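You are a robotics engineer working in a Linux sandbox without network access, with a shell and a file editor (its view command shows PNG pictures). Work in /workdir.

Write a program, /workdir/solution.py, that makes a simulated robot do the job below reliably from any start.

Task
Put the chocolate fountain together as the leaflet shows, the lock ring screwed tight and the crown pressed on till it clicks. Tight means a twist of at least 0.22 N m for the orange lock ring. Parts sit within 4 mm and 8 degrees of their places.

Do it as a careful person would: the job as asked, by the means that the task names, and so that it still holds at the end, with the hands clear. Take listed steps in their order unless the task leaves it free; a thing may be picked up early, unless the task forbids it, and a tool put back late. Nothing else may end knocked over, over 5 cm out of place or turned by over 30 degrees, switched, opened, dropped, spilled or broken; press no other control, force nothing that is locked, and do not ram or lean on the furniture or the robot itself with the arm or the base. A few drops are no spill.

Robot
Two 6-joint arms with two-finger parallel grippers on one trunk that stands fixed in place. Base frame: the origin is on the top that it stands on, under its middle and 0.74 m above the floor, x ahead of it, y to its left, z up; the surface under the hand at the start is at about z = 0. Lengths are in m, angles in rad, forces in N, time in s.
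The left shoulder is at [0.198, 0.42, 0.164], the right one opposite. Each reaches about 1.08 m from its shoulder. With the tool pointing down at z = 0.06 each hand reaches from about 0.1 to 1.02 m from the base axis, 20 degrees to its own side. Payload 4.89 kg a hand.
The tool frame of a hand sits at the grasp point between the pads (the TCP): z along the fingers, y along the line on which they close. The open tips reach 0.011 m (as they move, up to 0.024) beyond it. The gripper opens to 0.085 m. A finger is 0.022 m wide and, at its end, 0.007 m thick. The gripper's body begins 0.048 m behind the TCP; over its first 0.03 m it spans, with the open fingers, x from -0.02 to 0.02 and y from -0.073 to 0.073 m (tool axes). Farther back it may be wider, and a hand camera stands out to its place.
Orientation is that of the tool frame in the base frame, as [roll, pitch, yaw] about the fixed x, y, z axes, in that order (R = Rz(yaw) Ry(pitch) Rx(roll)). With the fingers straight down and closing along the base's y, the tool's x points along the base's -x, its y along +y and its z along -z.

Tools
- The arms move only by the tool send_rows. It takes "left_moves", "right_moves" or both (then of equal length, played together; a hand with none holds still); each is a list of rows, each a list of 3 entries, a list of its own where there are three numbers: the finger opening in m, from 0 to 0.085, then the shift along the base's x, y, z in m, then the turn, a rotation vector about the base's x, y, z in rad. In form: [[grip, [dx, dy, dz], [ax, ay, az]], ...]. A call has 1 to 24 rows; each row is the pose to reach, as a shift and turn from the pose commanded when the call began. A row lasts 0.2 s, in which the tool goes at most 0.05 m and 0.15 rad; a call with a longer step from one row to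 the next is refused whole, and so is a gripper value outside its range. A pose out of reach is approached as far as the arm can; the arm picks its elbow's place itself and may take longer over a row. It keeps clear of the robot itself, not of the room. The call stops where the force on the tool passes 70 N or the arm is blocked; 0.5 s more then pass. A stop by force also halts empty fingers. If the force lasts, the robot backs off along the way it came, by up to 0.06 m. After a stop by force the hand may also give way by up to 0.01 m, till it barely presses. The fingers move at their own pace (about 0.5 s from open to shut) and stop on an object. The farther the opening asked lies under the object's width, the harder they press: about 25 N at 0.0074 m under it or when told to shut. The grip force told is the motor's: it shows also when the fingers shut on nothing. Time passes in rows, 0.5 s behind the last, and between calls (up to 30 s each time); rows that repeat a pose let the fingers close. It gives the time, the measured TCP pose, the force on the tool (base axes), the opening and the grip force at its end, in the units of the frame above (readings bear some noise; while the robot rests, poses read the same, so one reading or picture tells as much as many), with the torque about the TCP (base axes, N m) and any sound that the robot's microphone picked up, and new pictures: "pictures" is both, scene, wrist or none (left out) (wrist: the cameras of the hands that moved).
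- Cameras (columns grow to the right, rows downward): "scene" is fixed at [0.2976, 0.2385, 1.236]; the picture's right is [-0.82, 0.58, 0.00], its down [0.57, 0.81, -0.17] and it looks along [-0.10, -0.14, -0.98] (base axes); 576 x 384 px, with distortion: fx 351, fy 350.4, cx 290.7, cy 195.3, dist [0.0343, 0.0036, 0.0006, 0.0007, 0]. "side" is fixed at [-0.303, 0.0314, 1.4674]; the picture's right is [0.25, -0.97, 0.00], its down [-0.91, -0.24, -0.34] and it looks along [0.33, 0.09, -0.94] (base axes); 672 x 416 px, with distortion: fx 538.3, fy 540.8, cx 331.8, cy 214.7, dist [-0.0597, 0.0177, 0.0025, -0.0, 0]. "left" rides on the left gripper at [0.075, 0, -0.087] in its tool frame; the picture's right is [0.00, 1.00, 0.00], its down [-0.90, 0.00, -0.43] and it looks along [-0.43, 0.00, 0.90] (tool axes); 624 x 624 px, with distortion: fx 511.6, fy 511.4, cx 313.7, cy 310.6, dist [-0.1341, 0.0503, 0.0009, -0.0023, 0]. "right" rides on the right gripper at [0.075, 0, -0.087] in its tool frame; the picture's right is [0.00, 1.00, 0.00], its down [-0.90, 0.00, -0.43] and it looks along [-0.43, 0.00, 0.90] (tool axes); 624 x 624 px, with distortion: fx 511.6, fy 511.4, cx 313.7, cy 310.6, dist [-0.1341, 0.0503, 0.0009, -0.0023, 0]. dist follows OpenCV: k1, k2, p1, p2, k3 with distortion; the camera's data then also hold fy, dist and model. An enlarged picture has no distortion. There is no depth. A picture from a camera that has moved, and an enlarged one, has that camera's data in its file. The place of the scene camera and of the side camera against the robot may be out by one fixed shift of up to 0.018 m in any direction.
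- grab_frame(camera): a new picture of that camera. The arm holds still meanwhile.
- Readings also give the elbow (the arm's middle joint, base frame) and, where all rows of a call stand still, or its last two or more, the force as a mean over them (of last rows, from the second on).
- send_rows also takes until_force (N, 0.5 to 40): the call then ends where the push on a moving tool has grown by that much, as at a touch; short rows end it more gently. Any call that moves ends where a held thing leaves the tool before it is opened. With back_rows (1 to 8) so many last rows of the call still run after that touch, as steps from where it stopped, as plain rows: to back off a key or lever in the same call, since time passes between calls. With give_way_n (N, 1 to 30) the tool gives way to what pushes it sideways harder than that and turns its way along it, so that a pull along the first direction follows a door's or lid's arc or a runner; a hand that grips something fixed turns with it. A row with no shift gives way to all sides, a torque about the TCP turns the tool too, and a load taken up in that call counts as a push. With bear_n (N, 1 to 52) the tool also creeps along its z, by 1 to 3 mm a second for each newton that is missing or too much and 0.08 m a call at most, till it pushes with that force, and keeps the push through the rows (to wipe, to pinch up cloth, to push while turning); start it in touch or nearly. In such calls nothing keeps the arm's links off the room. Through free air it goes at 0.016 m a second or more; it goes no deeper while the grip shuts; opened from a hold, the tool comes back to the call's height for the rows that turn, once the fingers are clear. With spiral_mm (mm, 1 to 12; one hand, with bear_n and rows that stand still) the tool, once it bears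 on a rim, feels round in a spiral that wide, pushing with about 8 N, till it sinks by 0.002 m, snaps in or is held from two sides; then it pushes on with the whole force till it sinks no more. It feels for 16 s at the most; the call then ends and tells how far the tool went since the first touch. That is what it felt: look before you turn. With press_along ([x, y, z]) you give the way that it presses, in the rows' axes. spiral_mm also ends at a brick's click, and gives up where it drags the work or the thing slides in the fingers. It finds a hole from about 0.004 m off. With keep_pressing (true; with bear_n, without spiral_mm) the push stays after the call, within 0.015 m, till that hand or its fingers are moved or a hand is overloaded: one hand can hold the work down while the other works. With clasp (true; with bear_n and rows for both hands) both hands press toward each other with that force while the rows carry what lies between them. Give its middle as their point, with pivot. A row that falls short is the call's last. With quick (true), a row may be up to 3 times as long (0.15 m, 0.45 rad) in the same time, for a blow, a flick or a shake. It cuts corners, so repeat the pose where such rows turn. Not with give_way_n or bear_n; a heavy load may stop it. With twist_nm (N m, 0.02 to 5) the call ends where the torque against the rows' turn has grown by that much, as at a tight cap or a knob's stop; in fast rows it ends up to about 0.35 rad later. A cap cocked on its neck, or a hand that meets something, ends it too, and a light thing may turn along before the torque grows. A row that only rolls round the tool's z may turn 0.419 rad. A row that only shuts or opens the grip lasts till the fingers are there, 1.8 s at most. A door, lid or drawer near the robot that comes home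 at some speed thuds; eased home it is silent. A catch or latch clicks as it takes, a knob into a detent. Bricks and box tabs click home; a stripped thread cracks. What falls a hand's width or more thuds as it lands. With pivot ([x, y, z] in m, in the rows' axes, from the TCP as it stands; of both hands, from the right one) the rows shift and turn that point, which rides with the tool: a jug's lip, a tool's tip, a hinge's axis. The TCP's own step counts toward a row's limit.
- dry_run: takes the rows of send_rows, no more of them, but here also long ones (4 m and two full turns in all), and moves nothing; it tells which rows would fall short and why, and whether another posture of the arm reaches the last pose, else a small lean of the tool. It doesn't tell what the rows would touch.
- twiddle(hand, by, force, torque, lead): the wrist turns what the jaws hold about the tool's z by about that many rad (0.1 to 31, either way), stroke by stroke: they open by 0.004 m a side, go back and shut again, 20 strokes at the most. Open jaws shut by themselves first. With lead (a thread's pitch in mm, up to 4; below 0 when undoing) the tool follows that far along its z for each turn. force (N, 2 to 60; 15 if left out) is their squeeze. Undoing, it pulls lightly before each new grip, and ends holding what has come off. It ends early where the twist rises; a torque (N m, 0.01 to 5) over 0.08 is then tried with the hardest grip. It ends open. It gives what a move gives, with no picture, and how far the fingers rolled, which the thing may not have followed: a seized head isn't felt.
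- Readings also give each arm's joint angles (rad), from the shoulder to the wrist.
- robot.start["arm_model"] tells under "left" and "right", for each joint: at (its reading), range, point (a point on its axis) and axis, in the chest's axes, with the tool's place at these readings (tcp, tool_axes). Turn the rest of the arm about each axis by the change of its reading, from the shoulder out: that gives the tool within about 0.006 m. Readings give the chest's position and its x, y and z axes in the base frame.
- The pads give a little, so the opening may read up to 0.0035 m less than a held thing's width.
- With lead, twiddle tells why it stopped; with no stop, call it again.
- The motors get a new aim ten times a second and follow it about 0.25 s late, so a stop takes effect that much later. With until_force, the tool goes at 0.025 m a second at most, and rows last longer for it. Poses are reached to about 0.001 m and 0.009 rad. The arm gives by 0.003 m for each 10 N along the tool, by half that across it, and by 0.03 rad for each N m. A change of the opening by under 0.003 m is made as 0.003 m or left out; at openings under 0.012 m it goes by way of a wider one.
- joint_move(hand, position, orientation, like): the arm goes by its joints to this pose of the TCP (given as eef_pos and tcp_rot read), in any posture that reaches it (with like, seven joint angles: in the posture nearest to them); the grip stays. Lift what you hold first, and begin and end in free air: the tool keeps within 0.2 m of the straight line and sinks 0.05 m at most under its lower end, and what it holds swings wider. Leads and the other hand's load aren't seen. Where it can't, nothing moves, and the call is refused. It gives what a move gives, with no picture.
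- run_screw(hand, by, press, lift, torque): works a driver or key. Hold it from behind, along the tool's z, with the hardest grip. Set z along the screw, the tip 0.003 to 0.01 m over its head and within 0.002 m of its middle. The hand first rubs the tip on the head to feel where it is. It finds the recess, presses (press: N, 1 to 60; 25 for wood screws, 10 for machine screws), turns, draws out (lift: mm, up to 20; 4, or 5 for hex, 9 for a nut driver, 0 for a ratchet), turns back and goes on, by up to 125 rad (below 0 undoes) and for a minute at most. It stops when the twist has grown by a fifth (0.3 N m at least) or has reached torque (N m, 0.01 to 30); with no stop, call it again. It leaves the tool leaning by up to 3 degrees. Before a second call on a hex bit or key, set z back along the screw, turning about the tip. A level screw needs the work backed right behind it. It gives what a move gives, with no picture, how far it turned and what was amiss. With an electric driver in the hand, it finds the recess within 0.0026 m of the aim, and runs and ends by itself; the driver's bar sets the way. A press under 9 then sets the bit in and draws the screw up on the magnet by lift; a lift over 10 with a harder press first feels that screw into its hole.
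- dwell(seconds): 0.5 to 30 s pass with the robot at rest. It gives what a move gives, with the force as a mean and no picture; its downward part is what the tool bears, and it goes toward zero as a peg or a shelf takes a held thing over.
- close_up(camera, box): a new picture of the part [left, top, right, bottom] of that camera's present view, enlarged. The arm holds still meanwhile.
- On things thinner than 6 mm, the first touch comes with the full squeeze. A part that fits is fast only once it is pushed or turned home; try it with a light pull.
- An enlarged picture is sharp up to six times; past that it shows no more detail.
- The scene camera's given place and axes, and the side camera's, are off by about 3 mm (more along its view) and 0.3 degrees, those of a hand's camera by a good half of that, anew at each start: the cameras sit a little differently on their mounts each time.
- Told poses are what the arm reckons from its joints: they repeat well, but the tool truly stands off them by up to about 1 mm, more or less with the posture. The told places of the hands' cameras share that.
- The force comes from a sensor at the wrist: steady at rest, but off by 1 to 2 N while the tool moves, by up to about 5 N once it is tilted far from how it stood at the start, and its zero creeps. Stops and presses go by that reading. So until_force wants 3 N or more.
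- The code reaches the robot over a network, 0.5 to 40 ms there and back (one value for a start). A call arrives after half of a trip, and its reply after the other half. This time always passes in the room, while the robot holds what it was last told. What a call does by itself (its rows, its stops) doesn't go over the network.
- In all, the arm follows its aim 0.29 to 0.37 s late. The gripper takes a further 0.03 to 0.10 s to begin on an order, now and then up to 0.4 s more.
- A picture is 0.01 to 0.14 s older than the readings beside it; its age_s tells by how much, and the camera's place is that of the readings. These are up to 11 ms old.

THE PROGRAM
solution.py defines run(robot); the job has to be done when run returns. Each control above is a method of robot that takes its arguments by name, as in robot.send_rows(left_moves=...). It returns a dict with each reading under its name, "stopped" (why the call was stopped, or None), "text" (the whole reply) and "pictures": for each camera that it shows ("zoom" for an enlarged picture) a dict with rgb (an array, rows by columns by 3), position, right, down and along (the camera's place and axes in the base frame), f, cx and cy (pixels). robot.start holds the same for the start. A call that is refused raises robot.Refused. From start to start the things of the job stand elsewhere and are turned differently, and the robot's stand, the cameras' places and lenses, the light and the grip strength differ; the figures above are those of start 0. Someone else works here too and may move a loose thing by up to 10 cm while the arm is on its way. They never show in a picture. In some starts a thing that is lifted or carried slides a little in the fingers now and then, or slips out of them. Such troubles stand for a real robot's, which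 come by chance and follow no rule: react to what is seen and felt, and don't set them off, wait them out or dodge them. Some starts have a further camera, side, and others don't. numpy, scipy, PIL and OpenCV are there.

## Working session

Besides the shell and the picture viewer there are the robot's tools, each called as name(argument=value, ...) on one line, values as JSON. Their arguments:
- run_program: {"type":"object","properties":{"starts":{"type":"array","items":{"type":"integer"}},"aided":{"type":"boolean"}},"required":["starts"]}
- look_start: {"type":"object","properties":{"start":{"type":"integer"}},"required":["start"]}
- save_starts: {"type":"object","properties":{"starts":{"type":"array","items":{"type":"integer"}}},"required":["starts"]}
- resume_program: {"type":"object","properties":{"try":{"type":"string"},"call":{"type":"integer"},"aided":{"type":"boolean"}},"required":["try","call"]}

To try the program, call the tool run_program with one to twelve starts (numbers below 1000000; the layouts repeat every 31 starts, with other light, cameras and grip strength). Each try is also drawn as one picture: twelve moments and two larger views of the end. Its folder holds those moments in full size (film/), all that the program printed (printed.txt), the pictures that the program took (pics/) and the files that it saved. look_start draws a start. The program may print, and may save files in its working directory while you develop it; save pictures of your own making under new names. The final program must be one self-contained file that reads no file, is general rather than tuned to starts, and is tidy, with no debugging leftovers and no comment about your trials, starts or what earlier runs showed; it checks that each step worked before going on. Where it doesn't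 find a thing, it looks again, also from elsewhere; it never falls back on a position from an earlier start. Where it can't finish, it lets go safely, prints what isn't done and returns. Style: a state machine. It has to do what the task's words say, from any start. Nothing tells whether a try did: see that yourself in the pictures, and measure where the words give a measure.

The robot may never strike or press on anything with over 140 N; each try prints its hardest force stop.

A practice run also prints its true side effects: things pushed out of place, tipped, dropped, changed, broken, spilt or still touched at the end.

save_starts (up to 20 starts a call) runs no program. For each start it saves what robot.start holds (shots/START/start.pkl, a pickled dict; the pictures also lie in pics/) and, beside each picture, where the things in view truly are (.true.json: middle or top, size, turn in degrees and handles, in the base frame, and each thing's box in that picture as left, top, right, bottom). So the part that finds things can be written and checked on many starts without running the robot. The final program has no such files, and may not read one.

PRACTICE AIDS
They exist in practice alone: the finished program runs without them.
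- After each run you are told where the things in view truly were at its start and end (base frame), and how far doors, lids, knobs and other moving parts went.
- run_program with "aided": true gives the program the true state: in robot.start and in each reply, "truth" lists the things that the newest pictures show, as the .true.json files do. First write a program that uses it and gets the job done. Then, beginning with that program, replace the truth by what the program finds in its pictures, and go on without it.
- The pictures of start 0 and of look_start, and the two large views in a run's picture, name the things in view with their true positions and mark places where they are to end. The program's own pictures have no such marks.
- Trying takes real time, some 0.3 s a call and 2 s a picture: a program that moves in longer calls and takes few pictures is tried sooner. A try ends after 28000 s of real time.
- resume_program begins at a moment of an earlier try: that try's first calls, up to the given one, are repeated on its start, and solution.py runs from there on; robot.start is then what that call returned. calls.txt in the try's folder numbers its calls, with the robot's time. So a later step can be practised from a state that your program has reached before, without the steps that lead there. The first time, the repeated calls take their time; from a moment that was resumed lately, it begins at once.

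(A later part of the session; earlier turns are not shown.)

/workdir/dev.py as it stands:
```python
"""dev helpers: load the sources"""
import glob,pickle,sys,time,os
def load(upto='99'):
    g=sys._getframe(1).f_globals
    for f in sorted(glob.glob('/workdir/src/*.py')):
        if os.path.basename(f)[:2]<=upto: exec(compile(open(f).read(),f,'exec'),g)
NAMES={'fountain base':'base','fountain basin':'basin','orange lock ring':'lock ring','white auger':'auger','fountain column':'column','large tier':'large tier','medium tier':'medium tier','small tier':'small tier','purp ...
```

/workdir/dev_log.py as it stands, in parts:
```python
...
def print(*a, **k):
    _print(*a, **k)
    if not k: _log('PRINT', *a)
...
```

```bash
cd /workdir && cat src/60_grips.py src/70_measure.py
```

```text
# ---------------------------------------------------------------------------------------------- choosing grips

HOVER = 0.085               # a part is measured from this far above its grip
GAPS = (0.012, 0.006)       # the open fingers leave this much room on each side of a part; less where it is tight
ON_FOUNTAIN = 0.03          # a part whose foot is higher than this is not on the table
YAWS = np.arange(24) * np.pi / 12


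@dataclass
class Grip:
    """A way to hold a part: the tool's pose in the part's own axes, free to be turned about the part's axis."""
    part: Part
    tool: Pose
    width: float
    cost: float = 0.0
    gap: float = GAPS[0]

    @staticmethod
    def standing(part, tilt):
        """The pads' lower corner goes as low as it may. The part's axis crosses the tips' edge near that corner."""
        axes, side, tip = tool_axes(0.0, tilt), np.copysign(1.0, tilt), fingertip(part.grip_width)
        inset = min(PAD_HALF_WIDTH, 2.5 * MM / max(abs(np.sin(tilt)), 0.01))
        corner, crossing = (axes @ [side * (PAD_HALF_WIDTH - along), 0, tip] for along in (0, inset))
        grip = Grip(part, Pose(np.array([-crossing[0], 0, part.grip_low - corner[2]]), axes), part.grip_width)
        grip.cost = 2 * (tilt - (0.1 if part.solid.slender else -0.15)) ** 2 + 80 * grip.hold.shortfall()
        return grip

    @staticmethod
    def lying(part, tilt, width, middle):
        """The pads go down to just above the table, and touch the part round the height middle of its axis."""
        axes, side = tool_axes(0.0, tilt), np.copysign(1.0, tilt)
        pad = (square(1, 0.05)[:, [0, 2, 1]] * [PAD_HALF_WIDTH, 0, 0.018] + (fingertip(width) - 0.018) * UP) @ axes.T
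        depth = part.solid.lying(np.eye(3)[0]).outward(middle * UP)[2] - 2.5 * MM
        across = side * (depth - (side * pad[:, 0]).max())
        touching = pad[np.abs(pad[:, 0] + across) < MM]
        return Grip(part, Pose(np.array([across, 0, middle - touching[:, 2].mean()]), axes), width, (abs(tilt) - 0.9) ** 2)

    @property
    def hold(self):
        return Hold(self.part, self.tool.relate(Pose(np.zeros(3))))

    @property
    def opening(self):
        return min(self.width + 2 * self.gap, FULL_OPENING)

    def tool_poses(self, place):
        """The tool poses of this grip on the part at a place. The fingers close level and come from above."""
        if place.lean < 1:
            foot = place.p + self.tool.p[2] * (place.axis - UP)
            return [Pose(foot, turn(yaw * UP)).carry(self.tool) for yaw in YAWS]
        across = unit(np.cross(UP, place.axis))
        poses = [Pose(place.p, np.column_stack([np.cross(y, place.axis), y, place.axis])).carry(self.tool)
                 for y in (across, -across)]
        return [pose for pose in poses if pose.axis[2] < 0]


def grips_for(part, place):
    if place.lean < 1:
        return [Grip.standing(part, tilt) for tilt in np.radians([-42, -37, -28, -18, -9, 0, 9, 20, 30, 38])]
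    width, middle = (0.0355, 0.073) if part is COLUMN else (part.grip_width, 0.141)
    return [Grip.lying(part, tilt, width, middle) for tilt in np.radians([-80, -70, -60, -52, 38, 45, 52, 60])]


@dataclass
class Plan:
    """Which arm takes a part with which grip, and where it takes it."""
    arm: Arm
    grip: Grip
    tool: Pose                  # the tool's pose when it takes the part
    spot: np.ndarray = None     # a place on the table, if the part can't go to the fountain in one move


class Chooser:
    """Finds the plan that brings a part to the fountain with the most room to spare."""

    def __init__(self, shop, part):
        self.shop, self.part = shop, part

    def cramp(self, planner, poses, rises):
        """For each tool pose a cost for the lack of room there and straight above; infinite if it won't do."""
        spare = np.min([planner.clearance_of([pose.raised(rise) for pose in poses]) for rise in rises], axis=0)
        return np.where(spare > 0, np.clip(1 - spare / 0.025, 0, 1) ** 2, np.inf)

    def clutter(self, grip, poses, place):
        """A cost for bringing the hand low over things that are none of the fountain's parts."""
        hand = hand_spheres(grip.opening)
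        centres = np.array([pose.outward(hand[:, :3]) for pose in poses])
        strange = ~self.shop.table.at(self.shop.table.bare, centres)
        for part, pose in {**self.shop.places, self.part: place}.items():
            reach = segment_distance(centres * [1, 1, 0], flat(pose.p)[None], flat(pose.outward(part.solid.height * UP))[None])
            strange &= reach[..., 0] > part.solid.radius + 0.015
        return (strange * np.clip(0.11 - centres[..., 2] + hand[:, 3], 0, None)).sum(axis=1) * 8

    def take_costs(self, arm, grip, place):
        poses = grip.tool_poses(place)
        planner = self.shop.planner(arm, [self.part, BASE] if place.p[2] > ON_FOUNTAIN else [self.part], opening=grip.opening,
                                    other_parked=True)
        return poses, self.cramp(planner, poses, (0, HOVER / 2, HOVER)) + self.clutter(grip, poses, place)

    def put_costs(self, arm, hold, spot=None):
        """Tool poses that hold the part upright on the fountain, or on a spot of the table, and their costs."""
        part = hold.part
        foot = spot if spot is not None else flat(self.shop.places[BASE].p) + (part.seat + hold.shortfall()) * UP
        poses = [hold.tool_for(foot, yaw) for yaw in YAWS]
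        rise = max(part.mouth + 0.02 - foot[2], HOVER) if spot is None else HOVER
        planner = self.shop.planner(arm, [part, BASE] if spot is None else [part], hold, part.grip_width + 2 * GAPS[0], True)
        return poses, self.cramp(planner, poses, (0, rise / 2, rise))

    def options(self, place, spot=None):
        """(cost, plan, tool pose at the goal) for all ways from a place to the fountain or a spot, the best first."""
        options = []
        for arm in self.shop.arms:
            for grip in grips_for(self.part, place):
                takes, take_costs = self.take_costs(arm, grip, place)
                if np.isinf(take_costs).all():
                    grip = replace(grip, gap=GAPS[1], cost=grip.cost + 0.5)
                    takes, take_costs = self.take_costs(arm, grip, place)
                if np.isinf(take_costs).all():
                    continue
                puts, put_costs = self.put_costs(arm, grip.hold, spot)
                before, after = (np.nan_to_num(arm.kinematics.solve_poses(poses)) for poses in (takes, puts))
                costs = take_costs[:, None] + put_costs + 0.06 * np.abs(before[:, None] - after).sum(axis=2)
                costs += 0.03 * np.abs(before - arm.joints).sum(axis=1)[:, None] + grip.cost + 0.2 * (not arm.calibrated)
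                options += [(row.min(), Plan(arm, grip, take, spot), puts[row.argmin()])
                            for take, row in zip(takes, costs) if row.min() < np.inf]
        return sorted(options, key=lambda option: option[0])

    def first_with_routes(self, options):
        """The best of the options for which the arm has a way to the part and on to the goal."""
        for _, plan, put in options[:6] + options[6::max(len(options) // 12, 1)]:
            arm, grip = plan.arm, plan.grip
            above = put.raised(HOVER if plan.spot is not None else self.part.mouth + 0.02 - put.carry(grip.hold.pose).p[2])
            over_part, over_goal = arm.kinematics.solve_poses([plan.tool.raised(HOVER), above])
            there = self.shop.planner(arm, opening=grip.opening, other_parked=True)
            onward = self.shop.planner(arm, [self.part], grip.hold, grip.width, True)
            if there.route(arm.joints, over_part) is not None and onward.route(over_part, over_goal) is not None:
                return plan
        return None

    def free_spots(self):
        """Bare places on the table with room round them, the most central first."""
        table, radius = self.shop.table, self.part.solid.radius
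        spots = table.points[::5, ::5][table.work_area[::5, ::5] > 0.5]
        spots = spots[table.at(table.bare, spots[:, None] + (radius + 0.015) * square(1, 0.4)).all(axis=1)]
        posts = self.shop.posts([self.part])
        room = (length(spots[:, None, :2] - posts[:, :2]) - posts[:, 2]).min(axis=1) - radius
        order = np.argsort(length(spots - [0.35, 0.05, 0]) - 2 * np.minimum(room, 0.08))
        return spots[order][room[order] > 0.025]

    def choose(self):
        place = self.shop.places[self.part]
        stand_up_first = self.part is COLUMN and place.lean > 1
        plan = None if stand_up_first else self.first_with_routes(self.options(place))
        for spot in self.free_spots()[:30] if plan is None and self.part is not AUGER else ():
            if self.first_with_routes(self.options(Pose(spot))):
                plan = self.first_with_routes(self.options(place, spot))
                if plan is not None:
                    break
        if plan is None:
            raise Setback(f"no arm can bring the {self.part.name} to the fountain")
        return plan


# --------------------------------------------------------------------------------------- measuring from close by

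def calibrate(shop, arm):
    """Find how the camera truly sits on its hand, from views of the fountain with the hand turned all round."""
    fountain, place = stacked(shop.fitted), shop.places[BASE]
    middle = place.p + max(fountain.solid.height - 0.06, 0.07) * UP
    rings = [[arm.gazing(middle, distance + fountain.solid.height - middle[2], yaw, slant) for yaw in YAWS]
             for distance, slant in ((0.19, 0.35), (0.28, 0.2))]
    shares = np.min([shop.visible_shares(arm, ring, middle + 0.04 * circle(8), np.ones(8)) for ring in rings], axis=0)
    usable = np.flatnonzero(shares > 0.7)
    usable = usable[np.argsort(arm.kinematics.solve_poses(rings[0])[usable, 5])]
    effects, misses = [], []
    for count, some in enumerate(np.array_split(usable, 4)):
        path = len(some) and shop.path(arm, rings[count % 2][some[len(some) // 2]])
        if not path:
            continue
        arm.move(path)
        view = shop.look(arm)
        match = view.locate(fountain.solid, fountain.colour, [place], 3 * MM * np.eye(3))
        if match.merit > FOUND:
            axes = view.camera.R
            effects.append(np.hstack([np.eye(3), -axes, np.cross(middle - view.camera.p, axes.T).T]))
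            misses.append(match.pose.p - flat(place.p))
    if len(effects) < 2:
        raise Setback(f"the {arm.name} camera does not see the fountain")
    expected = np.array([10, 10, 0.7, 1.5, 1.5, 1.5, 3, 3, 3]) * MM
    errors = np.linalg.lstsq(np.vstack(effects + [np.diag(0.4 * MM / expected)]), np.concatenate(misses + [np.zeros(9)]),
                             rcond=None)[0]
    shop.places[BASE] = Pose(flat(place.p + errors[:3]))
    arm.mount = arm.mount.carry(Pose(errors[3:6], turn(errors[6:])))
    arm.calibrated = True


def measure_hold(arm):
    """Match the part in the hand in the last picture. It may have slid along the pads and turned between them."""
    part, pose, view = arm.hold.part, arm.held_pose, arm.view(arm.unshaded())
    x, y, z = arm.pose.R.T
    pads = arm.pose.outward([0, 0, 0.01])
    shifts, turns = np.array([x, z, 0.15 * y]) * MM, np.array([0.015 * y, 0.003 * np.cross(y, pose.axis)])
    pivot = pose.inward(pads)[2]
    unmoved = view.locate(part.solid, part.colour, [pose], 0.4 * shifts, 0.4 * turns, pivot, reach=0.7 * MM)
    angles = np.arange(0, 0.3, 1.2 * MM / max(part.solid.radius, part.solid.height))
    spins = [turn(angle * y) for angle in np.r_[angles, -angles[1:]]]
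    poses = [Pose(pads + spin @ (pose.p - pads), spin @ pose.R) for spin in spins]
    moved = view.locate(part.solid, part.colour, poses, 3 * shifts, 3 * turns, pivot, reach=0.01)
    return moved if moved.edges > unmoved.edges + 0.06 else unmoved


def sight_fountain(shop, view, reach=0.006):
    """Update the fountain's place from a view. Tells whether it showed well enough for that."""
    fountain = stacked(shop.fitted)
    match = view.locate(fountain.solid, fountain.colour, [shop.places[BASE]], np.diag([2, 2, 0.3]) * MM, reach=reach)
    if match.edges > 0.45 and match.doubt < 0.8 * MM:
        shop.places[BASE] = Pose(flat(match.pose.p))
        return True
    return False


def measure_fitted(shop, view, part):
    """Match a part that is expected on the fountain: in its seat, leaning there, or hanging somewhere above it."""
    seat = shop.places[BASE].raised(part.seat)
    poses = [seat.raised(rise) for rise in np.arange(0, part.mouth - part.seat + 0.004, 1.5 * MM)]
    if part is AUGER:
        poses += [Pose.along(seat.p, UP + slope) for slope in square(0.07, 0.01) if length(slope) < 0.07]
    return view.locate(part.solid, part.colour, poses, np.diag([0.4, 0.4, 2]) * MM, 0.015 * np.eye(3)[:2], reach=1.5 * MM)


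def side_views(shop, arm, part):
    """Slanting views of the part's seat, from up to three sides in turn."""
    middle = shop.places[BASE].p + (part.seat + 0.6 * part.solid.height) * UP
    points = np.vstack([middle + part.solid.radius * circle(8) + rise * part.solid.height * UP for rise in (-0.4, 0.4)])
    poses = [arm.gazing(middle, distance, yaw, slant) for yaw in YAWS for distance, slant in ((0.26, 0.8), (0.28, 0.55))]
    merits = shop.visible_shares(arm, poses, points, np.ones(len(points)))
    merits = np.where(merits > 0.5, merits + [0.5 * pose.axis[2] - 0.15 * arm.way_to(pose) for pose in poses], -np.inf)
    for _ in range(3):
        yield shop.look_from_best([(merit, arm, pose) for merit, pose in zip(merits, poses) if merit > -np.inf])
        merits -= [length(pose.p - arm.pose.p) < 0.1 for pose in poses]
```

```bash
cd /workdir && cat src/80_assembly.py dev_log.py fake.py t_plan.py lg.sh
```

```text
# ------------------------------------------------------------------------------------------- the state machine

THREAD_START = 0.083        # the lock ring's foot rests here before it is screwed down
THREAD_PITCH_MM = 3.0
TIGHT = 0.35                # N m, with a margin over the twist that the task asks for


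class Assembly:
    """The job. Each state is a method that does one step, checks it and returns the next state."""

    SETBACKS = 8            # so many are put up with for each part

    def __init__(self, robot):
        self.robot = robot
        self.shop = Workplace(robot)
        self.plan = None
        self.arm = self.shop.arms[0]
        self.setbacks, self.jams = Counter(), Counter()
        self.last_seen = None               # where the part whose turn it is was seen or held last
        self.secured = False                # whether that part has been screwed tight or has clicked
        self.auger_lean = np.zeros(3)       # how far the top of the fitted auger stands off the axis

    @property
    def part(self):
        """The part whose turn it is."""
        return LEAFLET_ORDER[min(len(self.shop.fitted), len(LEAFLET_ORDER) - 1)]

    def run(self):
        state = self.survey
        while state is not None:
            try:
                state = state()
            except (Setback, self.robot.Refused) as setback:
                print(f"{self.part.name}: {setback}")
                self.setbacks[self.part] += 1
                state = self.recover if self.setbacks[self.part] <= self.SETBACKS else None

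    def survey(self):
        shop = self.shop
        for arm in shop.arms + shop.arms[:1]:
            shop.choose_berths()
            shop.park(arm)
        Search(shop).run(shop.table.work_area, views=4)
        return self.choose

    def choose(self):
        shop = self.shop
        if len(shop.fitted) == len(LEAFLET_ORDER):
            return self.finish
        if self.part not in shop.places or BASE not in shop.places:
            return self.survey
        shop.choose_berths()
        self.plan = Chooser(shop, self.part).choose()
        self.take_over(self.plan.arm)
        return self.approach

    def take_over(self, arm):
        self.shop.park(self.shop.other(arm))
        self.arm = arm
        if not arm.calibrated:
            calibrate(self.shop, arm)

    def approach(self):
        """Go over the part and measure where it is now."""
        shop, arm, plan = self.shop, self.arm, self.plan
        arm.grip = plan.grip.opening
        shop.travel(arm, [plan.tool.raised(HOVER)])
        return self.reach if self.measure_part() < 0.012 else self.choose

    def measure_part(self):
        """Look at the part below the hand and aim the grip anew. Tells how far it is from where it was."""
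        shop, part, plan = self.shop, self.part, self.plan
        before = shop.places.pop(part)
        self.last_seen = before.p
        view = shop.look(self.arm)
        match = measure_fitted(shop, view, part) if before.p[2] > ON_FOUNTAIN else view.locate_resting(part, before)
        if match.merit < FOUND:
            raise Setback("it is not where it was")
        shop.places[part] = match.pose
        aim = plan.tool
        plan.tool = min(plan.grip.tool_poses(match.pose), key=lambda tool: length(rotvec_of(tool.R @ aim.R.T)))
        return length(plan.tool.p - aim.p)

    def reach(self):
        """Lower the open fingers round the part, and see that it is still there."""
        arm, plan = self.arm, self.plan
        arm.move([plan.tool.raised(0.06), plan.tool.raised(0.032)], 0.5)
        if arm.feel(plan.tool, 0.025, 5):
            raise Setback("the fingers touched something on their way down")
        if self.measure_part() > 0.004:
            raise Setback("it has moved")
        return self.grasp

    def grasp(self):
        shop, arm, part, plan = self.shop, self.arm, self.part, self.plan
        arm.set_grip(0.0)
        if abs(arm.opening - plan.grip.width) > 0.004:
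            raise Setback(f"the fingers shut to {arm.opening / MM:.0f} mm")
        place = shop.places.pop(part)
        meant = plan.grip.hold.pose
        arm.hold = Hold(part, meant.shifted([1, 0, 1] * (arm.pose.inward(plan.tool.outward(meant.p)) - meant.p)))
        rise = max(HOVER, part.mouth + 0.02 - place.p[2]) if place.p[2] > ON_FOUNTAIN else HOVER
        above = arm.pose.raised(rise)
        arm.move([arm.pose.raised(0.035)], 0.2)
        arm.move([above], 0.5)
        return self.carry if plan.spot is None else self.set_down

    def check_hold(self):
        arm = self.arm
        match = measure_hold(arm)
        if match.edges < 0.4:
            raise Setback("it can't be made out in the hand")
        arm.hold.pose = arm.pose.relate(match.pose)

    def set_down(self):
        """Stand the part on a free spot, to take it anew from there."""
        shop, arm, part, spot = self.shop, self.arm, self.part, self.plan.spot
        poses, costs = Chooser(shop, part).put_costs(arm, arm.hold, spot)
        shop.travel(arm, [pose.raised(HOVER) for pose in arm.handiest(poses, costs)])
        shop.look(arm)
        self.check_hold()
        yaw = arm.yaw
        arm.move([arm.hold.tool_for(spot + height * UP, yaw) for height in (0.04, 0.008)], 0.4)
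        arm.feel(arm.hold.tool_for(spot - 2 * MM * UP, yaw), 0.006, 3)
        shop.places[part] = Pose(flat(arm.held_pose.p))
        self.let_go(part.solid.height)
        return self.choose

    def carry(self):
        """Bring the part over the fountain, to where the camera sees most of the fountain past it."""
        shop, arm, part = self.shop, self.arm, self.part
        poses, costs = Chooser(shop, part).put_costs(arm, arm.hold)
        rise = part.mouth + 0.02 - part.seat - arm.hold.shortfall()
        solid = stacked(shop.fitted).solid
        for pose in arm.handiest(poses, costs)[:8]:
            above = pose.raised(rise)
            points = shop.places[BASE].outward(solid.outline(above.carry(arm.mount).p - shop.places[BASE].p, 16)[0])
            ahead = np.cross(pose.R[:, 1], UP)
            stands = [above.shifted(way * ahead + side * pose.R[:, 1] + lift * UP)
                      for way in np.arange(-0.1, 0.125, 0.01) for side in (0, -0.04, 0.04) for lift in (0, 0.03)]
            weights = np.exp((points[:, 2] - solid.height) / 0.04)
            merits = shop.visible_shares(arm, stands, points, weights) - [2 * length(s.p - above.p) for s in stands]
            path = shop.path(arm, stands[merits.argmax()])
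            if path:
                arm.move(path)
                return self.align
        raise Setback("there is no way to the fountain")

    def align(self):
        """Measure both the part in the hand and the fountain in one picture, so that its errors cancel."""
        shop, arm = self.shop, self.arm
        view = shop.look(arm)
        self.check_hold()
        sight_fountain(shop, view)
        return self.insert

    def insert(self):
        """Lower the part along the fountain's axis till it sits."""
        shop, arm, part = self.shop, self.arm, self.part
        yaw, axis = arm.yaw, shop.places[BASE].p
        seat = (THREAD_START if part is RING else part.seat) + arm.hold.shortfall()
        entry = axis + self.auger_lean * (part is COLUMN)

        def at(height, over):
            return arm.hold.tool_for(over + height * UP, yaw)

        arm.move([at(max(arm.held_pose.p[2], part.mouth + 0.012), entry), at(part.mouth + 0.006, entry)], 0.3)
        arm.sounds = ""
        way = [at(part.mouth - 0.012, entry), at(part.mouth - 0.04, axis)] if part is COLUMN else []
        stuck = any(arm.feel(pose, 0.02, 5) for pose in way + [at(seat + 0.005, axis)])
        if stuck and self.jams[part]:
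            arm.stand(3, bear_n=8, spiral_mm=3, press_along=[0, 0, -1])
            axis = flat(arm.held_pose.p)
            stuck = arm.held_pose.p[2] > seat + 0.006 and arm.feel(at(seat + 0.005, axis), 0.02, 5)
        if not stuck:
            arm.feel(at(seat - (3 if part is CROWN else 1.2) * MM, axis), 0.006, 12 if part is CROWN else 4)
        short = arm.held_pose.p[2] - seat
        if short > (0.006 if part is CROWN else 0.003):
            self.jams[part] += 1
            raise Setback(f"it stuck {short / MM:.0f} mm above its seat")
        self.secured = part is CROWN and "snap" in arm.sounds
        self.last_seen = arm.held_pose.p
        self.let_go(max(part.mouth, seat + part.solid.height))
        return self.inspect

    def let_go(self, top):
        """Open the fingers and rise till they are clear above a height."""
        arm = self.arm
        arm.set_grip(self.plan.grip.opening)
        arm.hold = None
        arm.move([arm.pose.raised(max(0.06, top + 0.05 - arm.pose.p[2]))], 0.4)

    def upright_over_fountain(self, height, opening):
        """Bring a hand that points straight down over the fountain, where it has room to turn."""
        shop = self.shop
        poses = [Pose(shop.places[BASE].p + height * UP, tool_axes(yaw)) for yaw in YAWS]
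        shop.choose_berths()
        room = {arm: np.minimum(shop.planner(arm, [BASE], opening=opening, other_parked=True).clearance_of(poses), 0.01)
                for arm in shop.arms}
        self.take_over(max(shop.arms, key=lambda arm: room[arm].mean() + 0.002 * (arm is self.arm)))
        arm = self.arm
        arm.grip = opening
        wrist = np.abs(arm.kinematics.solve_poses(poses)[:, 5])
        shop.travel(arm, [poses[i].raised(0.06) for i in np.argsort(wrist) if room[arm][i] > 0])

    def tighten(self):
        shop = self.shop
        grip = Grip.standing(RING, 0.0)
        self.upright_over_fountain(THREAD_START + grip.tool.p[2], grip.opening)
        arm = self.arm
        view = shop.look(arm)
        sight_fountain(shop, view)
        ring = measure_fitted(shop, view, RING)
        if ring.merit < FOUND:
            raise Setback("it is not on the neck")
        tool = Pose(shop.places[BASE].p + (ring.pose.p[2] + grip.tool.p[2]) * UP, tool_axes(arm.yaw))
        arm.move([tool.raised(0.02)], 0.4)
        if arm.feel(tool, 0.02, 6):
            raise Setback("the fingers touched something on their way down")
        arm.reply = self.robot.twiddle(hand=arm.name, by=20, force=25, torque=TIGHT, lead=THREAD_PITCH_MM)
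        stopped = arm.reply["stopped"] or "no stop was felt"
        self.let_go(RING.mouth)
        if "rose to the torque asked for" not in stopped:
            raise Setback(f"it is not tight: {stopped}")
        self.secured = True
        return self.inspect

    def press(self):
        """Push the crown home with the fingertips on its rim."""
        opening = 2 * (CROWN.solid.radius - 4.5 * MM)
        height = CROWN.seat + CROWN.solid.height + fingertip(opening)
        self.upright_over_fountain(height, opening)
        arm = self.arm
        sight_fountain(self.shop, self.shop.look(arm))
        tool = Pose(self.shop.places[BASE].p + height * UP, tool_axes(arm.yaw))
        arm.move([tool.raised(0.015)], 0.3)
        arm.feel(tool.raised(-0.014), 0.008, 35)
        arm.move([tool.raised(0.06)], 0.4)
        if "snap" not in arm.sounds:
            raise Setback("no click was heard")
        self.secured = True
        return self.inspect

    def inspect(self):
        """See from the side whether the part sits in its place."""
        shop, part = self.shop, self.part
        seat = THREAD_START if part is RING and not self.secured else part.seat
        astray = None
        for view in side_views(shop, self.arm, part):
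            match = measure_fitted(shop, view, part)
            if match.merit < FOUND:
                continue
            rise = match.pose.p[2] - seat
            if part is RING and not self.secured and rise < 0.003:
                return self.tighten
            if part is CROWN and not self.secured:
                return self.press
            if abs(rise) < 0.003 and match.pose.lean < 0.1:
                print(f"{part.name}: fitted, {rise / MM:+.1f} mm and {np.degrees(match.pose.lean):.1f} degrees off its seat")
                if part is AUGER:
                    self.auger_lean = flat(match.pose.axis) * part.solid.height
                shop.fitted.append(part)
                self.secured, self.last_seen = False, None
                return self.choose
            astray = match.pose
        if astray is None:
            print(f"{part.name}: it is not on the fountain")
            return self.search
        shop.places[part] = astray
        raise Setback("it does not sit in its place")

    def search(self):
        """Look for a part that is missing, first round where it was last."""
        table = self.shop.table
        near = length(table.points - flat(self.last_seen)) < 0.14 + self.part.solid.radius
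        Search(self.shop).run(near + 0.02 * table.work_area, views=1)
        return self.choose

    def recover(self):
        """Get the hand clear after a setback, and pick the job up again."""
        shop, arm, part = self.shop, self.arm, self.part
        if arm.hold is not None and arm.opening > self.plan.grip.width - 0.005:
            arm.move([arm.pose.raised(max(part.mouth + 0.02 - arm.held_pose.p[2], 0.01))], 0.3)
            return self.carry if self.plan.spot is None else self.set_down
        if arm.hold is not None:
            self.last_seen, arm.hold = arm.held_pose.p, None
        if self.plan is not None:
            arm.set_grip(max(arm.grip, self.plan.grip.opening))
        if arm.pose.p[2] < 0.3:
            arm.move([arm.pose.raised(HOVER)], 0.4)
        if part in shop.places or self.last_seen is None:
            return self.choose
        return self.inspect if length(flat(self.last_seen - shop.places[BASE].p)) < 0.07 else self.search

    def finish(self):
        self.shop.choose_berths()
        for arm in self.shop.arms:
            self.shop.park(arm)
        print("The fountain is put together.")


def run(robot):
    Assembly(robot).run()


# ======== dev hooks
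import time as _time, pickle as _pickle, traceback as _tb
np.set_printoptions(suppress=True)
_LOG = open('log.txt', 'w')
def _log(*a): print(*a, file=_LOG, flush=True)
_print = print
def print(*a, **k):
    _print(*a, **k)
    if not k: _log('PRINT', *a)
_NAMES={'fountain base':'base','fountain basin':'basin','orange lock ring':'lock ring','white auger':'auger','fountain column':'column','large tier':'large tier','medium tier':'medium tier','small tier':'small tier','purple crown':'crown'}
class Logged:
    def __init__(s, robot):
        s._r = robot; s.start = robot.start; s.Refused = robot.Refused; s.n = 0; s.truth = {}; s.t = 0
    def __getattr__(s, name):
        f = getattr(s._r, name)
        def call(**kw):
            o = f(**kw); s.n += 1; s.t = o.get('time', s.t)
            h = kw.get('hand') or ('left' if 'left_moves' in kw else 'right')
            rows = kw.get(h + '_moves')
            odd = {k: v for k, v in o.items() if k not in ('text', 'pictures', 'truth', 'time', 'stopped') and not k.startswith(('left_', 'right_', 'chest', 'stopped')) and 'joints allow' not in k}
            opts = {k: v for k, v in kw.items() if not k.endswith('_moves')}
            line = f"  {s.n} t={o.get('time')} {'' if rows else name} {h[0]}{len(rows) if rows else ''} {[round(rows[-1][0]*1000), [round(x*1000,1) for x in rows[-1][1]]] if rows else ''} {opts or ''}"
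            if h + '_eef_pos' in o:
                line += f" -> {[round(x*1000,1) for x in o[h+'_eef_pos']]} {o[h+'_tcp_rot']} F{o[h+'_ft_force']} M{o[h+'_moment']} w{o[h+'_grip_width']} g{o[h+'_grip_force']}"
            _log(line.replace(', ', ','), str(o.get('stopped') or '')[:110], odd or '')
            if any('reach' in k or 'short' in k for k in odd): _log('   !!', s.n, odd, o.get(h + '_joint angles'))
            if o.get('truth') and o.get('pictures'): s.truth = {_NAMES.get(t['name'], t['name']): t for t in o['truth']}
            return o
        return call
_R = [None]; _FITS = []
def _wrap_state(name):
    f = getattr(Assembly, name)
    def g(self):
        c0 = _time.process_time()
        extra = ''
        if name == 'approach': extra = f"{self.plan.arm.name} tilt {np.degrees(np.arctan2(self.plan.grip.tool.axis[0], -self.plan.grip.tool.axis[2])):.0f} gap {self.plan.grip.gap} at {self.plan.tool.p.round(3)} spot {self.plan.spot}"
        _log(f'== {name} {self.part.name} t={_R[0].t} call={_R[0].n} cpu={c0:.0f}', extra)
        return f(self)
    g.__name__ = name
    setattr(Assembly, name, g)
for _n in 'survey choose approach reach grasp set_down carry align insert tighten press inspect recover finish give_up search reseat'.split():
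    if hasattr(Assembly, _n): _wrap_state(_n)
_locate = View.locate
def _locate2(self, solid, colour, poses, *a, **k):
    import sys
    m = _locate(self, solid, colour, poses, *a, **k)
    who = sys._getframe(1).f_code.co_name; who2 = sys._getframe(2).f_code.co_name
    if who2 in ('collect', '<listcomp>'): return m
    name = next((p.name for p in LEAFLET_ORDER if p.solid is solid), 'fountain')
    mid = m.pose.outward(solid.height / 2 * UP); t = _R[0].truth.get('base' if name == 'fountain' else name)
    ref = poses[0]
    err = '' if t is None else f"true_err {(((m.pose.p if name == 'fountain' else mid) - np.array(t['centre']) * [1, 1, name != 'fountain']) * 1000).round(1)} tilt {t['tilt']}"
    _log(f"   fit#{len(_FITS)} {who} {name} e={m.edges:.2f} c={m.colour:.2f} d={m.doubt * 1000:.2f} p={(m.pose.p * 1000).round(1)} moved={((m.pose.p - ref.p) * 1000).round(1)} lean={np.degrees(m.pose.lean):.1f}", err)
    _FITS.append(dict(who=who, name=name, profiles=solid.profiles, colour=colour, pose=(m.pose.p, m.pose.R), first=(poses[0].p, poses[0].R), camera=(self.camera.p, self.camera.R),
        lens=dict(f=self.lens.focal[0], fy=self.lens.focal[1], cx=self.lens.centre[0], cy=self.lens.centre[1], dist=self.lens.distortion),
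        jpg=cv2.imencode('.jpg', self.rgb, [cv2.IMWRITE_JPEG_QUALITY, 97])[1], clear=np.packbits(self.clear), truth=t, call=_R[0].n))
    return m
View.locate = _locate2
_run_search = Search.run
def _run_search2(self, *a, **k):
    try: _run_search(self, *a, **k)
    finally: _log('   places', {p.name: (q.p * 1000).round().astype(int).tolist() for p, q in self.shop.places.items()}, 'leaflet', self.shop.leaflet and (self.shop.leaflet.p.round(2), self.shop.leaflet.R[:2, 0].round(2)), 'bounds', self.shop.bounds.round(2).tolist())
Search.run = _run_search2
_cal = calibrate
def calibrate(shop, arm):
    m0 = arm.mount; _cal(shop, arm); d = m0.relate(arm.mount)
    _log('   calibrated', arm.name, (d.p * 1000).round(2), (rotvec_of(d.R) * 1000).round(1), (arm.mount.p * 1000).round(1), 'base', (shop.places[BASE].p * 1000).round(1))
_run = run
def run(robot):
    _R[0] = Logged(robot)
    try: _run(_R[0])
    except Exception: _log(_tb.format_exc()); raise
    finally:
        _log(f'== end t={_R[0].t} calls={_R[0].n} cpu={_time.process_time():.0f}'); _pickle.dump(_FITS, open('fits.pkl', 'wb'))
"""kinematics-only stand-in for the robot (dev): moves exactly, checks the row limits"""
import numpy as np,pickle,copy
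from scipy.spatial.transform import Rotation as Rot
class Fake:
    class Refused(Exception): pass
    def __init__(s,start,Kin):
        s.start=pickle.load(open(f'/workdir/shots/{start}/start.pkl','rb'));s.r=dict(s.start);s.t=0;s.calls=0
        s.K={h:Kin(s.start['arm_model'][h]) for h in('left','right')}
    def send_rows(s,left_moves=None,right_moves=None,**kw):
        h='left' if left_moves else 'right';rows=left_moves or right_moves;assert 1<=len(rows)<=24
        d=np.array([[0,0,0]]+[r[1] for r in rows]);w=Rot.from_rotvec([[0,0,0]]+[r[2] for r in rows])
        assert np.linalg.norm(np.diff(d,axis=0),axis=1).max()<=.05 and (w[1:]*w[:-1].inv()).magnitude().max()<=.15,(np.linalg.norm(np.diff(d,axis=0),axis=1).max(),(w[1:]*w[:-1].inv()).magnitude().max())
        r=s.r=dict(s.r);p=np.array(r[h+'_eef_pos'])+d;R=w*Rot.from_euler('xyz',r[h+'_tcp_rot'])
        q=s.K[h].solve(p,R.as_matrix())
        if np.isnan(q[1:]).any(): print('   FAKE: NaN rows',np.isnan(q[:,0]).astype(int))
        r[h+'_eef_pos']=p[-1].tolist();r[h+'_tcp_rot']=R[-1].as_euler('xyz').tolist();r[h+'_joint angles']=np.insert(q[-1],2,0).tolist()
        r[h+'_grip_width']=rows[-1][0];r['stopped']=None;s.t+=.2*len(rows)+.5;r['time']=s.t;s.calls+=1
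        if kw.get('pictures'): r=s.grab_frame(h)
        return r
    def grab_frame(s,camera):
        r=dict(s.r);pic=dict(s.start['pictures'][camera]);pic['rgb']=np.full((624,624,3),(70,110,95),np.uint8);r['pictures']={camera:pic};return r
"""plans for every part of every layout, from the truth"""
from dev import *;load('60')
import fake
from multiprocessing import Pool
P={p.name:p for p in LEAFLET_ORDER}
A=pickle.load(open('allT.pkl','rb'))
def shop_for(k):
    T=A[k];f=fake.Fake(k,Kinematics);w=Workplace(f);w.table.bare[:]=True
    for n,t in T.items():
        if n in NAMES:
            p=P[NAMES[n]];c=np.array([*t['centre'][:2],0])
            w.places[p]=Pose(c+t['foot_top_z'][0]*UP) if not t['tilt'] else p.solid.lying(np.array([.44,-.9,0])).shifted(c)
    if k==17:w.places[RING]=Pose(np.array([.129,.564,0]))
    l=T['leaflet'];R=turn(np.radians(l['yaw']+90)*UP);w.leaflet=Pose(np.array([*l['centre'][:2],0])-R@[.0965,0,0],R)
    w.bounds=np.array([[-1,-.8],[.78,.8]])
    return w
def one(k):
    w=shop_for(k);line=f'{k:2d}';t0=time.time()
    for a in w.arms+w.arms[:1]: w.choose_berths();w.park(a)
    for part in LEAFLET_ORDER[1:]:
      for rep in range(2):
        w.choose_berths();c=Chooser(w,part)
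        try: plan=c.choose()
        except Setback as e: line+=f' | {part.name[:3]} NONE';break
        a=plan.arm;a.calibrated=True;w.park(w.other(a));a.set_grip(plan.grip.opening);w.travel(a,[plan.tool.raised(HOVER)]);del w.places[part];a.hold=plan.grip.hold
        cost=c.take_costs(a,plan.grip,plan.tool.carry(a.hold.pose))[1].min()
        poses,costs=c.put_costs(a,a.hold,plan.spot);o=np.argsort(costs);up=HOVER if plan.spot is not None else part.mouth+.02-poses[0].carry(a.hold.pose).p[2]
        a.set_grip(plan.grip.width);w.travel(a,[poses[i].raised(up) for i in o if costs[i]<9]);a.hold=None
        tilt=np.degrees(np.arctan2(plan.grip.tool.axis[0],-plan.grip.tool.axis[2]))
        line+=f' | {part.name[:3]} {a.name[0]}{tilt:+3.0f} {cost:.1f}/{costs.min():.1f}'+('' if plan.spot is None else f' via {plan.spot[:2].round(2)}')
        if plan.spot is None:break
        w.places[part]=Pose(plan.spot)
      w.places.pop(part,None);w.fitted.append(part)
    print(line,f'{time.time()-t0:.0f}s',flush=True)
def safe(k):
    try: one(k)
    except Exception as e:
        import traceback;print(k,'EXC',traceback.format_exc()[-500:])
if __name__=='__main__':
    Pool(2).map(safe,[int(a) for a in sys.argv[1:]] or range(31),1)
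#!/bin/bash
# lg.sh run 'state regex' : raw calls within matching states
awk -v pat="$2" '/^==/{on=($0~pat)} on' runs/$1/log.txt | sed -E "s/\{'until_force': ([0-9]+)\}/uf\1/; s/the force on the tool changed by as much as was asked.*/TOUCH/; s/\{'pictures': 'wrist'\}/PIC/" | cut -c1-${3:-190}
```

```bash
cd /workdir && ./lg.sh 018_start29 'approach lock|reach lock|grasp lock|carry lock' 260 | head -40; grep -n places runs/018_start29/log.txt | head -3; grep -n calibrated runs/018_start29/log.txt; python3 -c "
import pickle
A=pickle.load(open('allT.pkl','rb'))
for n,t in A[29].items(): print(n,t)
" | cut -c1-250; sed -n 55,62p runs/018_start29/calls.txt | cut -c1-600; ls runs/018_start29 runs/018_start29/film
```

```text
== approach lock ring t=131.5 call=50 cpu=23 left tilt -42 gap 0.012 at [0.153 0.517 0.025] spot None
  51 t=137.1  l19 [78,[121.3,319.2,-146.3]]  -> [153.2,516.7,109.7] [-3.135,-0.735,-2.362] F[-2.1,-1.4,-0.5] M[0.07,-0.16,0.12] w0.0777 g0.0  {'the left upper arm leant on something, up to 7 N': ''}
  52 t=137.9  l1 [78,[0.0,0.0,0.0]] PIC -> [153.4,516.6,109.6] [-3.136,-0.733,-2.361] F[-2.0,-1.2,-0.7] M[0.03,-0.12,0.12] w0.0777 g0.1  
   fit#12 locate_resting lock ring e=0.89 c=1.00 d=0.22 p=[149.3 511.5   0.1] moved=[ 1.7 -0.3  0.1] lean=0.0 true_err [0.3 0.5 0.1] tilt 0
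== reach lock ring t=137.9 call=52 cpu=23 
  53 t=139.7  l5 [78,[1.7,0.6,-52.7]]  -> [154.9,517.6,56.9] [3.134,-0.733,-2.354] F[-1.9,-1.5,-1.1] M[0.05,-0.09,0.09] w0.0777 g0.1  
  54 t=142.1  l9 [78,[0.2,-0.4,-32.0]] uf5 -> [155.3,517.5,24.8] [-3.136,-0.736,-2.361] F[-1.6,-1.7,-0.3] M[0.12,-0.12,0.05] w0.0777 g0.0  
  55 t=142.9  l1 [78,[0.0,0.0,0.0]] PIC -> [155.3,517.5,24.8] [-3.136,-0.736,-2.361] F[-1.8,-1.5,-0.4] M[0.08,-0.1,0.09] w0.0777 g0.1  
   fit#13 locate_resting lock ring e=0.89 c=1.00 d=0.13 p=[149.2 511.8   0.4] moved=[-0.2  0.3  0.4] lean=0.0 true_err [0.2 0.8 0.4] tilt 0
== grasp lock ring t=142.9 call=55 cpu=24 
  56 t=144.9  l2 [0,[0.0,0.0,0.0]]  -> [155.4,517.7,25.2] [-3.136,-0.736,-2.36] F[-1.7,-1.6,-0.7] M[0.06,-0.07,0.07] w0.0531 g40.6  
  57 t=146.9  l7 [0,[0.0,0.0,35.0]]  -> [155.3,517.1,60.1] [-3.136,-0.736,-2.36] F[-2.3,-1.7,-1.4] M[0.06,-0.12,0.08] w0.0531 g40.2  
  58 t=148.5  l5 [0,[0.1,0.6,50.1]]  -> [155.5,517.9,110.0] [-3.136,-0.736,-2.36] F[-1.7,-1.8,-1.6] M[0.06,-0.02,0.04] w0.0531 g40.5  
== carry lock ring t=148.5 call=58 cpu=24 
  59 t=152.9  l17 [0,[4.4,-368.8,26.8]]  -> [159.6,149.1,136.5] [-3.138,-0.731,2.879] F[-1.7,-2.1,-3.3] M[0.26,0.23,-0.12] w0.0531 g40.4  {'the left upper arm leant on something, up to 37 N': '', 'hardest press of base, trunk or arm so far': '36 N'}
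12:   places {'medium tier': [363, -264, 0], 'lock ring': [148, 512, 0], 'basin': [329, 456, 0], 'column': [344, 62, 6], 'large tier': [178, -55, 0], 'small tier': [186, -298, 0], 'crown': [455, 251, 0], 'auger': [411, -118, 6], 'base': [76, 170, 0]} leaflet (array([0.56, 0.2 , 0.  ]), array([ 1.  , -0.05])) bounds [[-1.0, -0.73], [0.79, 0.84]]
53:   places {'medium tier': [363, -264, 0], 'lock ring': [148, 512, 0], 'column': [344, 62, 6], 'large tier': [178, -55, 0], 'small tier': [186, -298, 0], 'crown': [455, 251, 0], 'auger': [411, -118, 6], 'base': [74, 172, 0], 'basin': [367, 499, 0]} leaflet (array([0.56, 0.2 , 0.  ]), array([ 1.  , -0.05])) bounds [[-1.0, -0.73], [0.79, 0.85]]
29:   calibrated left [-1.   -0.08  4.4 ] [-0.2 -0.3 -0.1] [ 73.   -1.  -84.5] base [ 74.5 171.6   0. ]
338:   calibrated right [0.5  0.29 0.64] [-1.4  1.2  0.2] [ 73.9   0.4 -86.7] base [ 74.9 172.7   0. ]
fountain base {'name': 'fountain base', 'centre': [0.074, 0.172, 0.046], 'size': [0.15, 0.15, 0.092], 'yaw': 99.0, 'tilt': 0, 'foot_top_z': [0.0, 0.092]}
fountain basin {'name': 'fountain basin', 'centre': [0.33, 0.457, 0.016], 'size': [0.17, 0.17, 0.031], 'yaw': 70.0, 'tilt': 0, 'foot_top_z': [0.0, 0.031]}
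white auger {'name': 'white auger', 'centre': [0.41, -0.114, 0.082], 'size': [0.016, 0.016, 0.151], 'yaw': -76.0, 'tilt': 0, 'foot_top_z': [0.006, 0.157]}
fountain column {'name': 'fountain column', 'centre': [0.344, 0.062, 0.071], 'size': [0.042, 0.042, 0.142], 'yaw': 128.0, 'tilt': 0, 'foot_top_z': [0.0, 0.142]}
large tier {'name': 'large tier', 'centre': [0.176, -0.054, 0.018], 'size': [0.132, 0.132, 0.036], 'yaw': 50.0, 'tilt': 0, 'foot_top_z': [0.0, 0.036]}
medium tier {'name': 'medium tier', 'centre': [0.362, -0.259, 0.017], 'size': [0.106, 0.106, 0.033], 'yaw': 176.0, 'tilt': 0, 'foot_top_z': [0.0, 0.033]}
small tier {'name': 'small tier', 'centre': [0.185, -0.296, 0.015], 'size': [0.082, 0.082, 0.03], 'yaw': -132.0, 'tilt': 0, 'foot_top_z': [0.0, 0.03]}
orange lock ring {'name': 'orange lock ring', 'centre': [0.149, 0.511, 0.007], 'size': [0.054, 0.054, 0.014], 'yaw': -171.0, 'tilt': 0, 'foot_top_z': [0.0, 0.014]}
purple crown {'name': 'purple crown', 'centre': [0.453, 0.25, 0.012], 'size': [0.042, 0.042, 0.024], 'yaw': 168.0, 'tilt': 0, 'foot_top_z': [0.0, 0.024]}
leaflet {'name': 'leaflet', 'centre': [0.647, 0.204, 0.133], 'size': [0.42, 0.193, 0.265], 'yaw': -94.0, 'tilt': 0, 'foot_top_z': [0.0, 0.265], 'box': [-8, 28, 358, 531]}
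milk pan {'name': 'milk pan', 'centre': [0.63, -0.41, 0.049], 'size': [0.288, 0.145, 0.098], 'yaw': -90.0, 'tilt': 0, 'foot_top_z': [0.0, 0.098], 'handles': [[0.633, -0.495, 0.076]]}
drying block {'name': 'drying block', 'centre': [0.401, -0.079, 0.015], 'size': [0.13, 0.06, 0.03], 'yaw': -76.0, 'tilt': 0, 'foot_top_z': [0.0, 0.03]}
55 142.9 s send_rows
56 144.9 s send_rows
57 146.9 s send_rows
58 148.5 s send_rows
59 152.9 s send_rows
60 153.7 s send_rows
61 156.6 s send_rows
62 158.3 s send_rows
runs/018_start29:
calls.txt
film
film.png
fits.pkl
log.txt
pics
printed.txt
solution.py

runs/018_start29/film:
00_0s.png
01_37s.png
02_62s.png
03_88s.png
04_111s.png
05_137s.png
06_171s.png
07_261s.png
08_328s.png
09_413s.png
10_490s.png
11_597s.png
```

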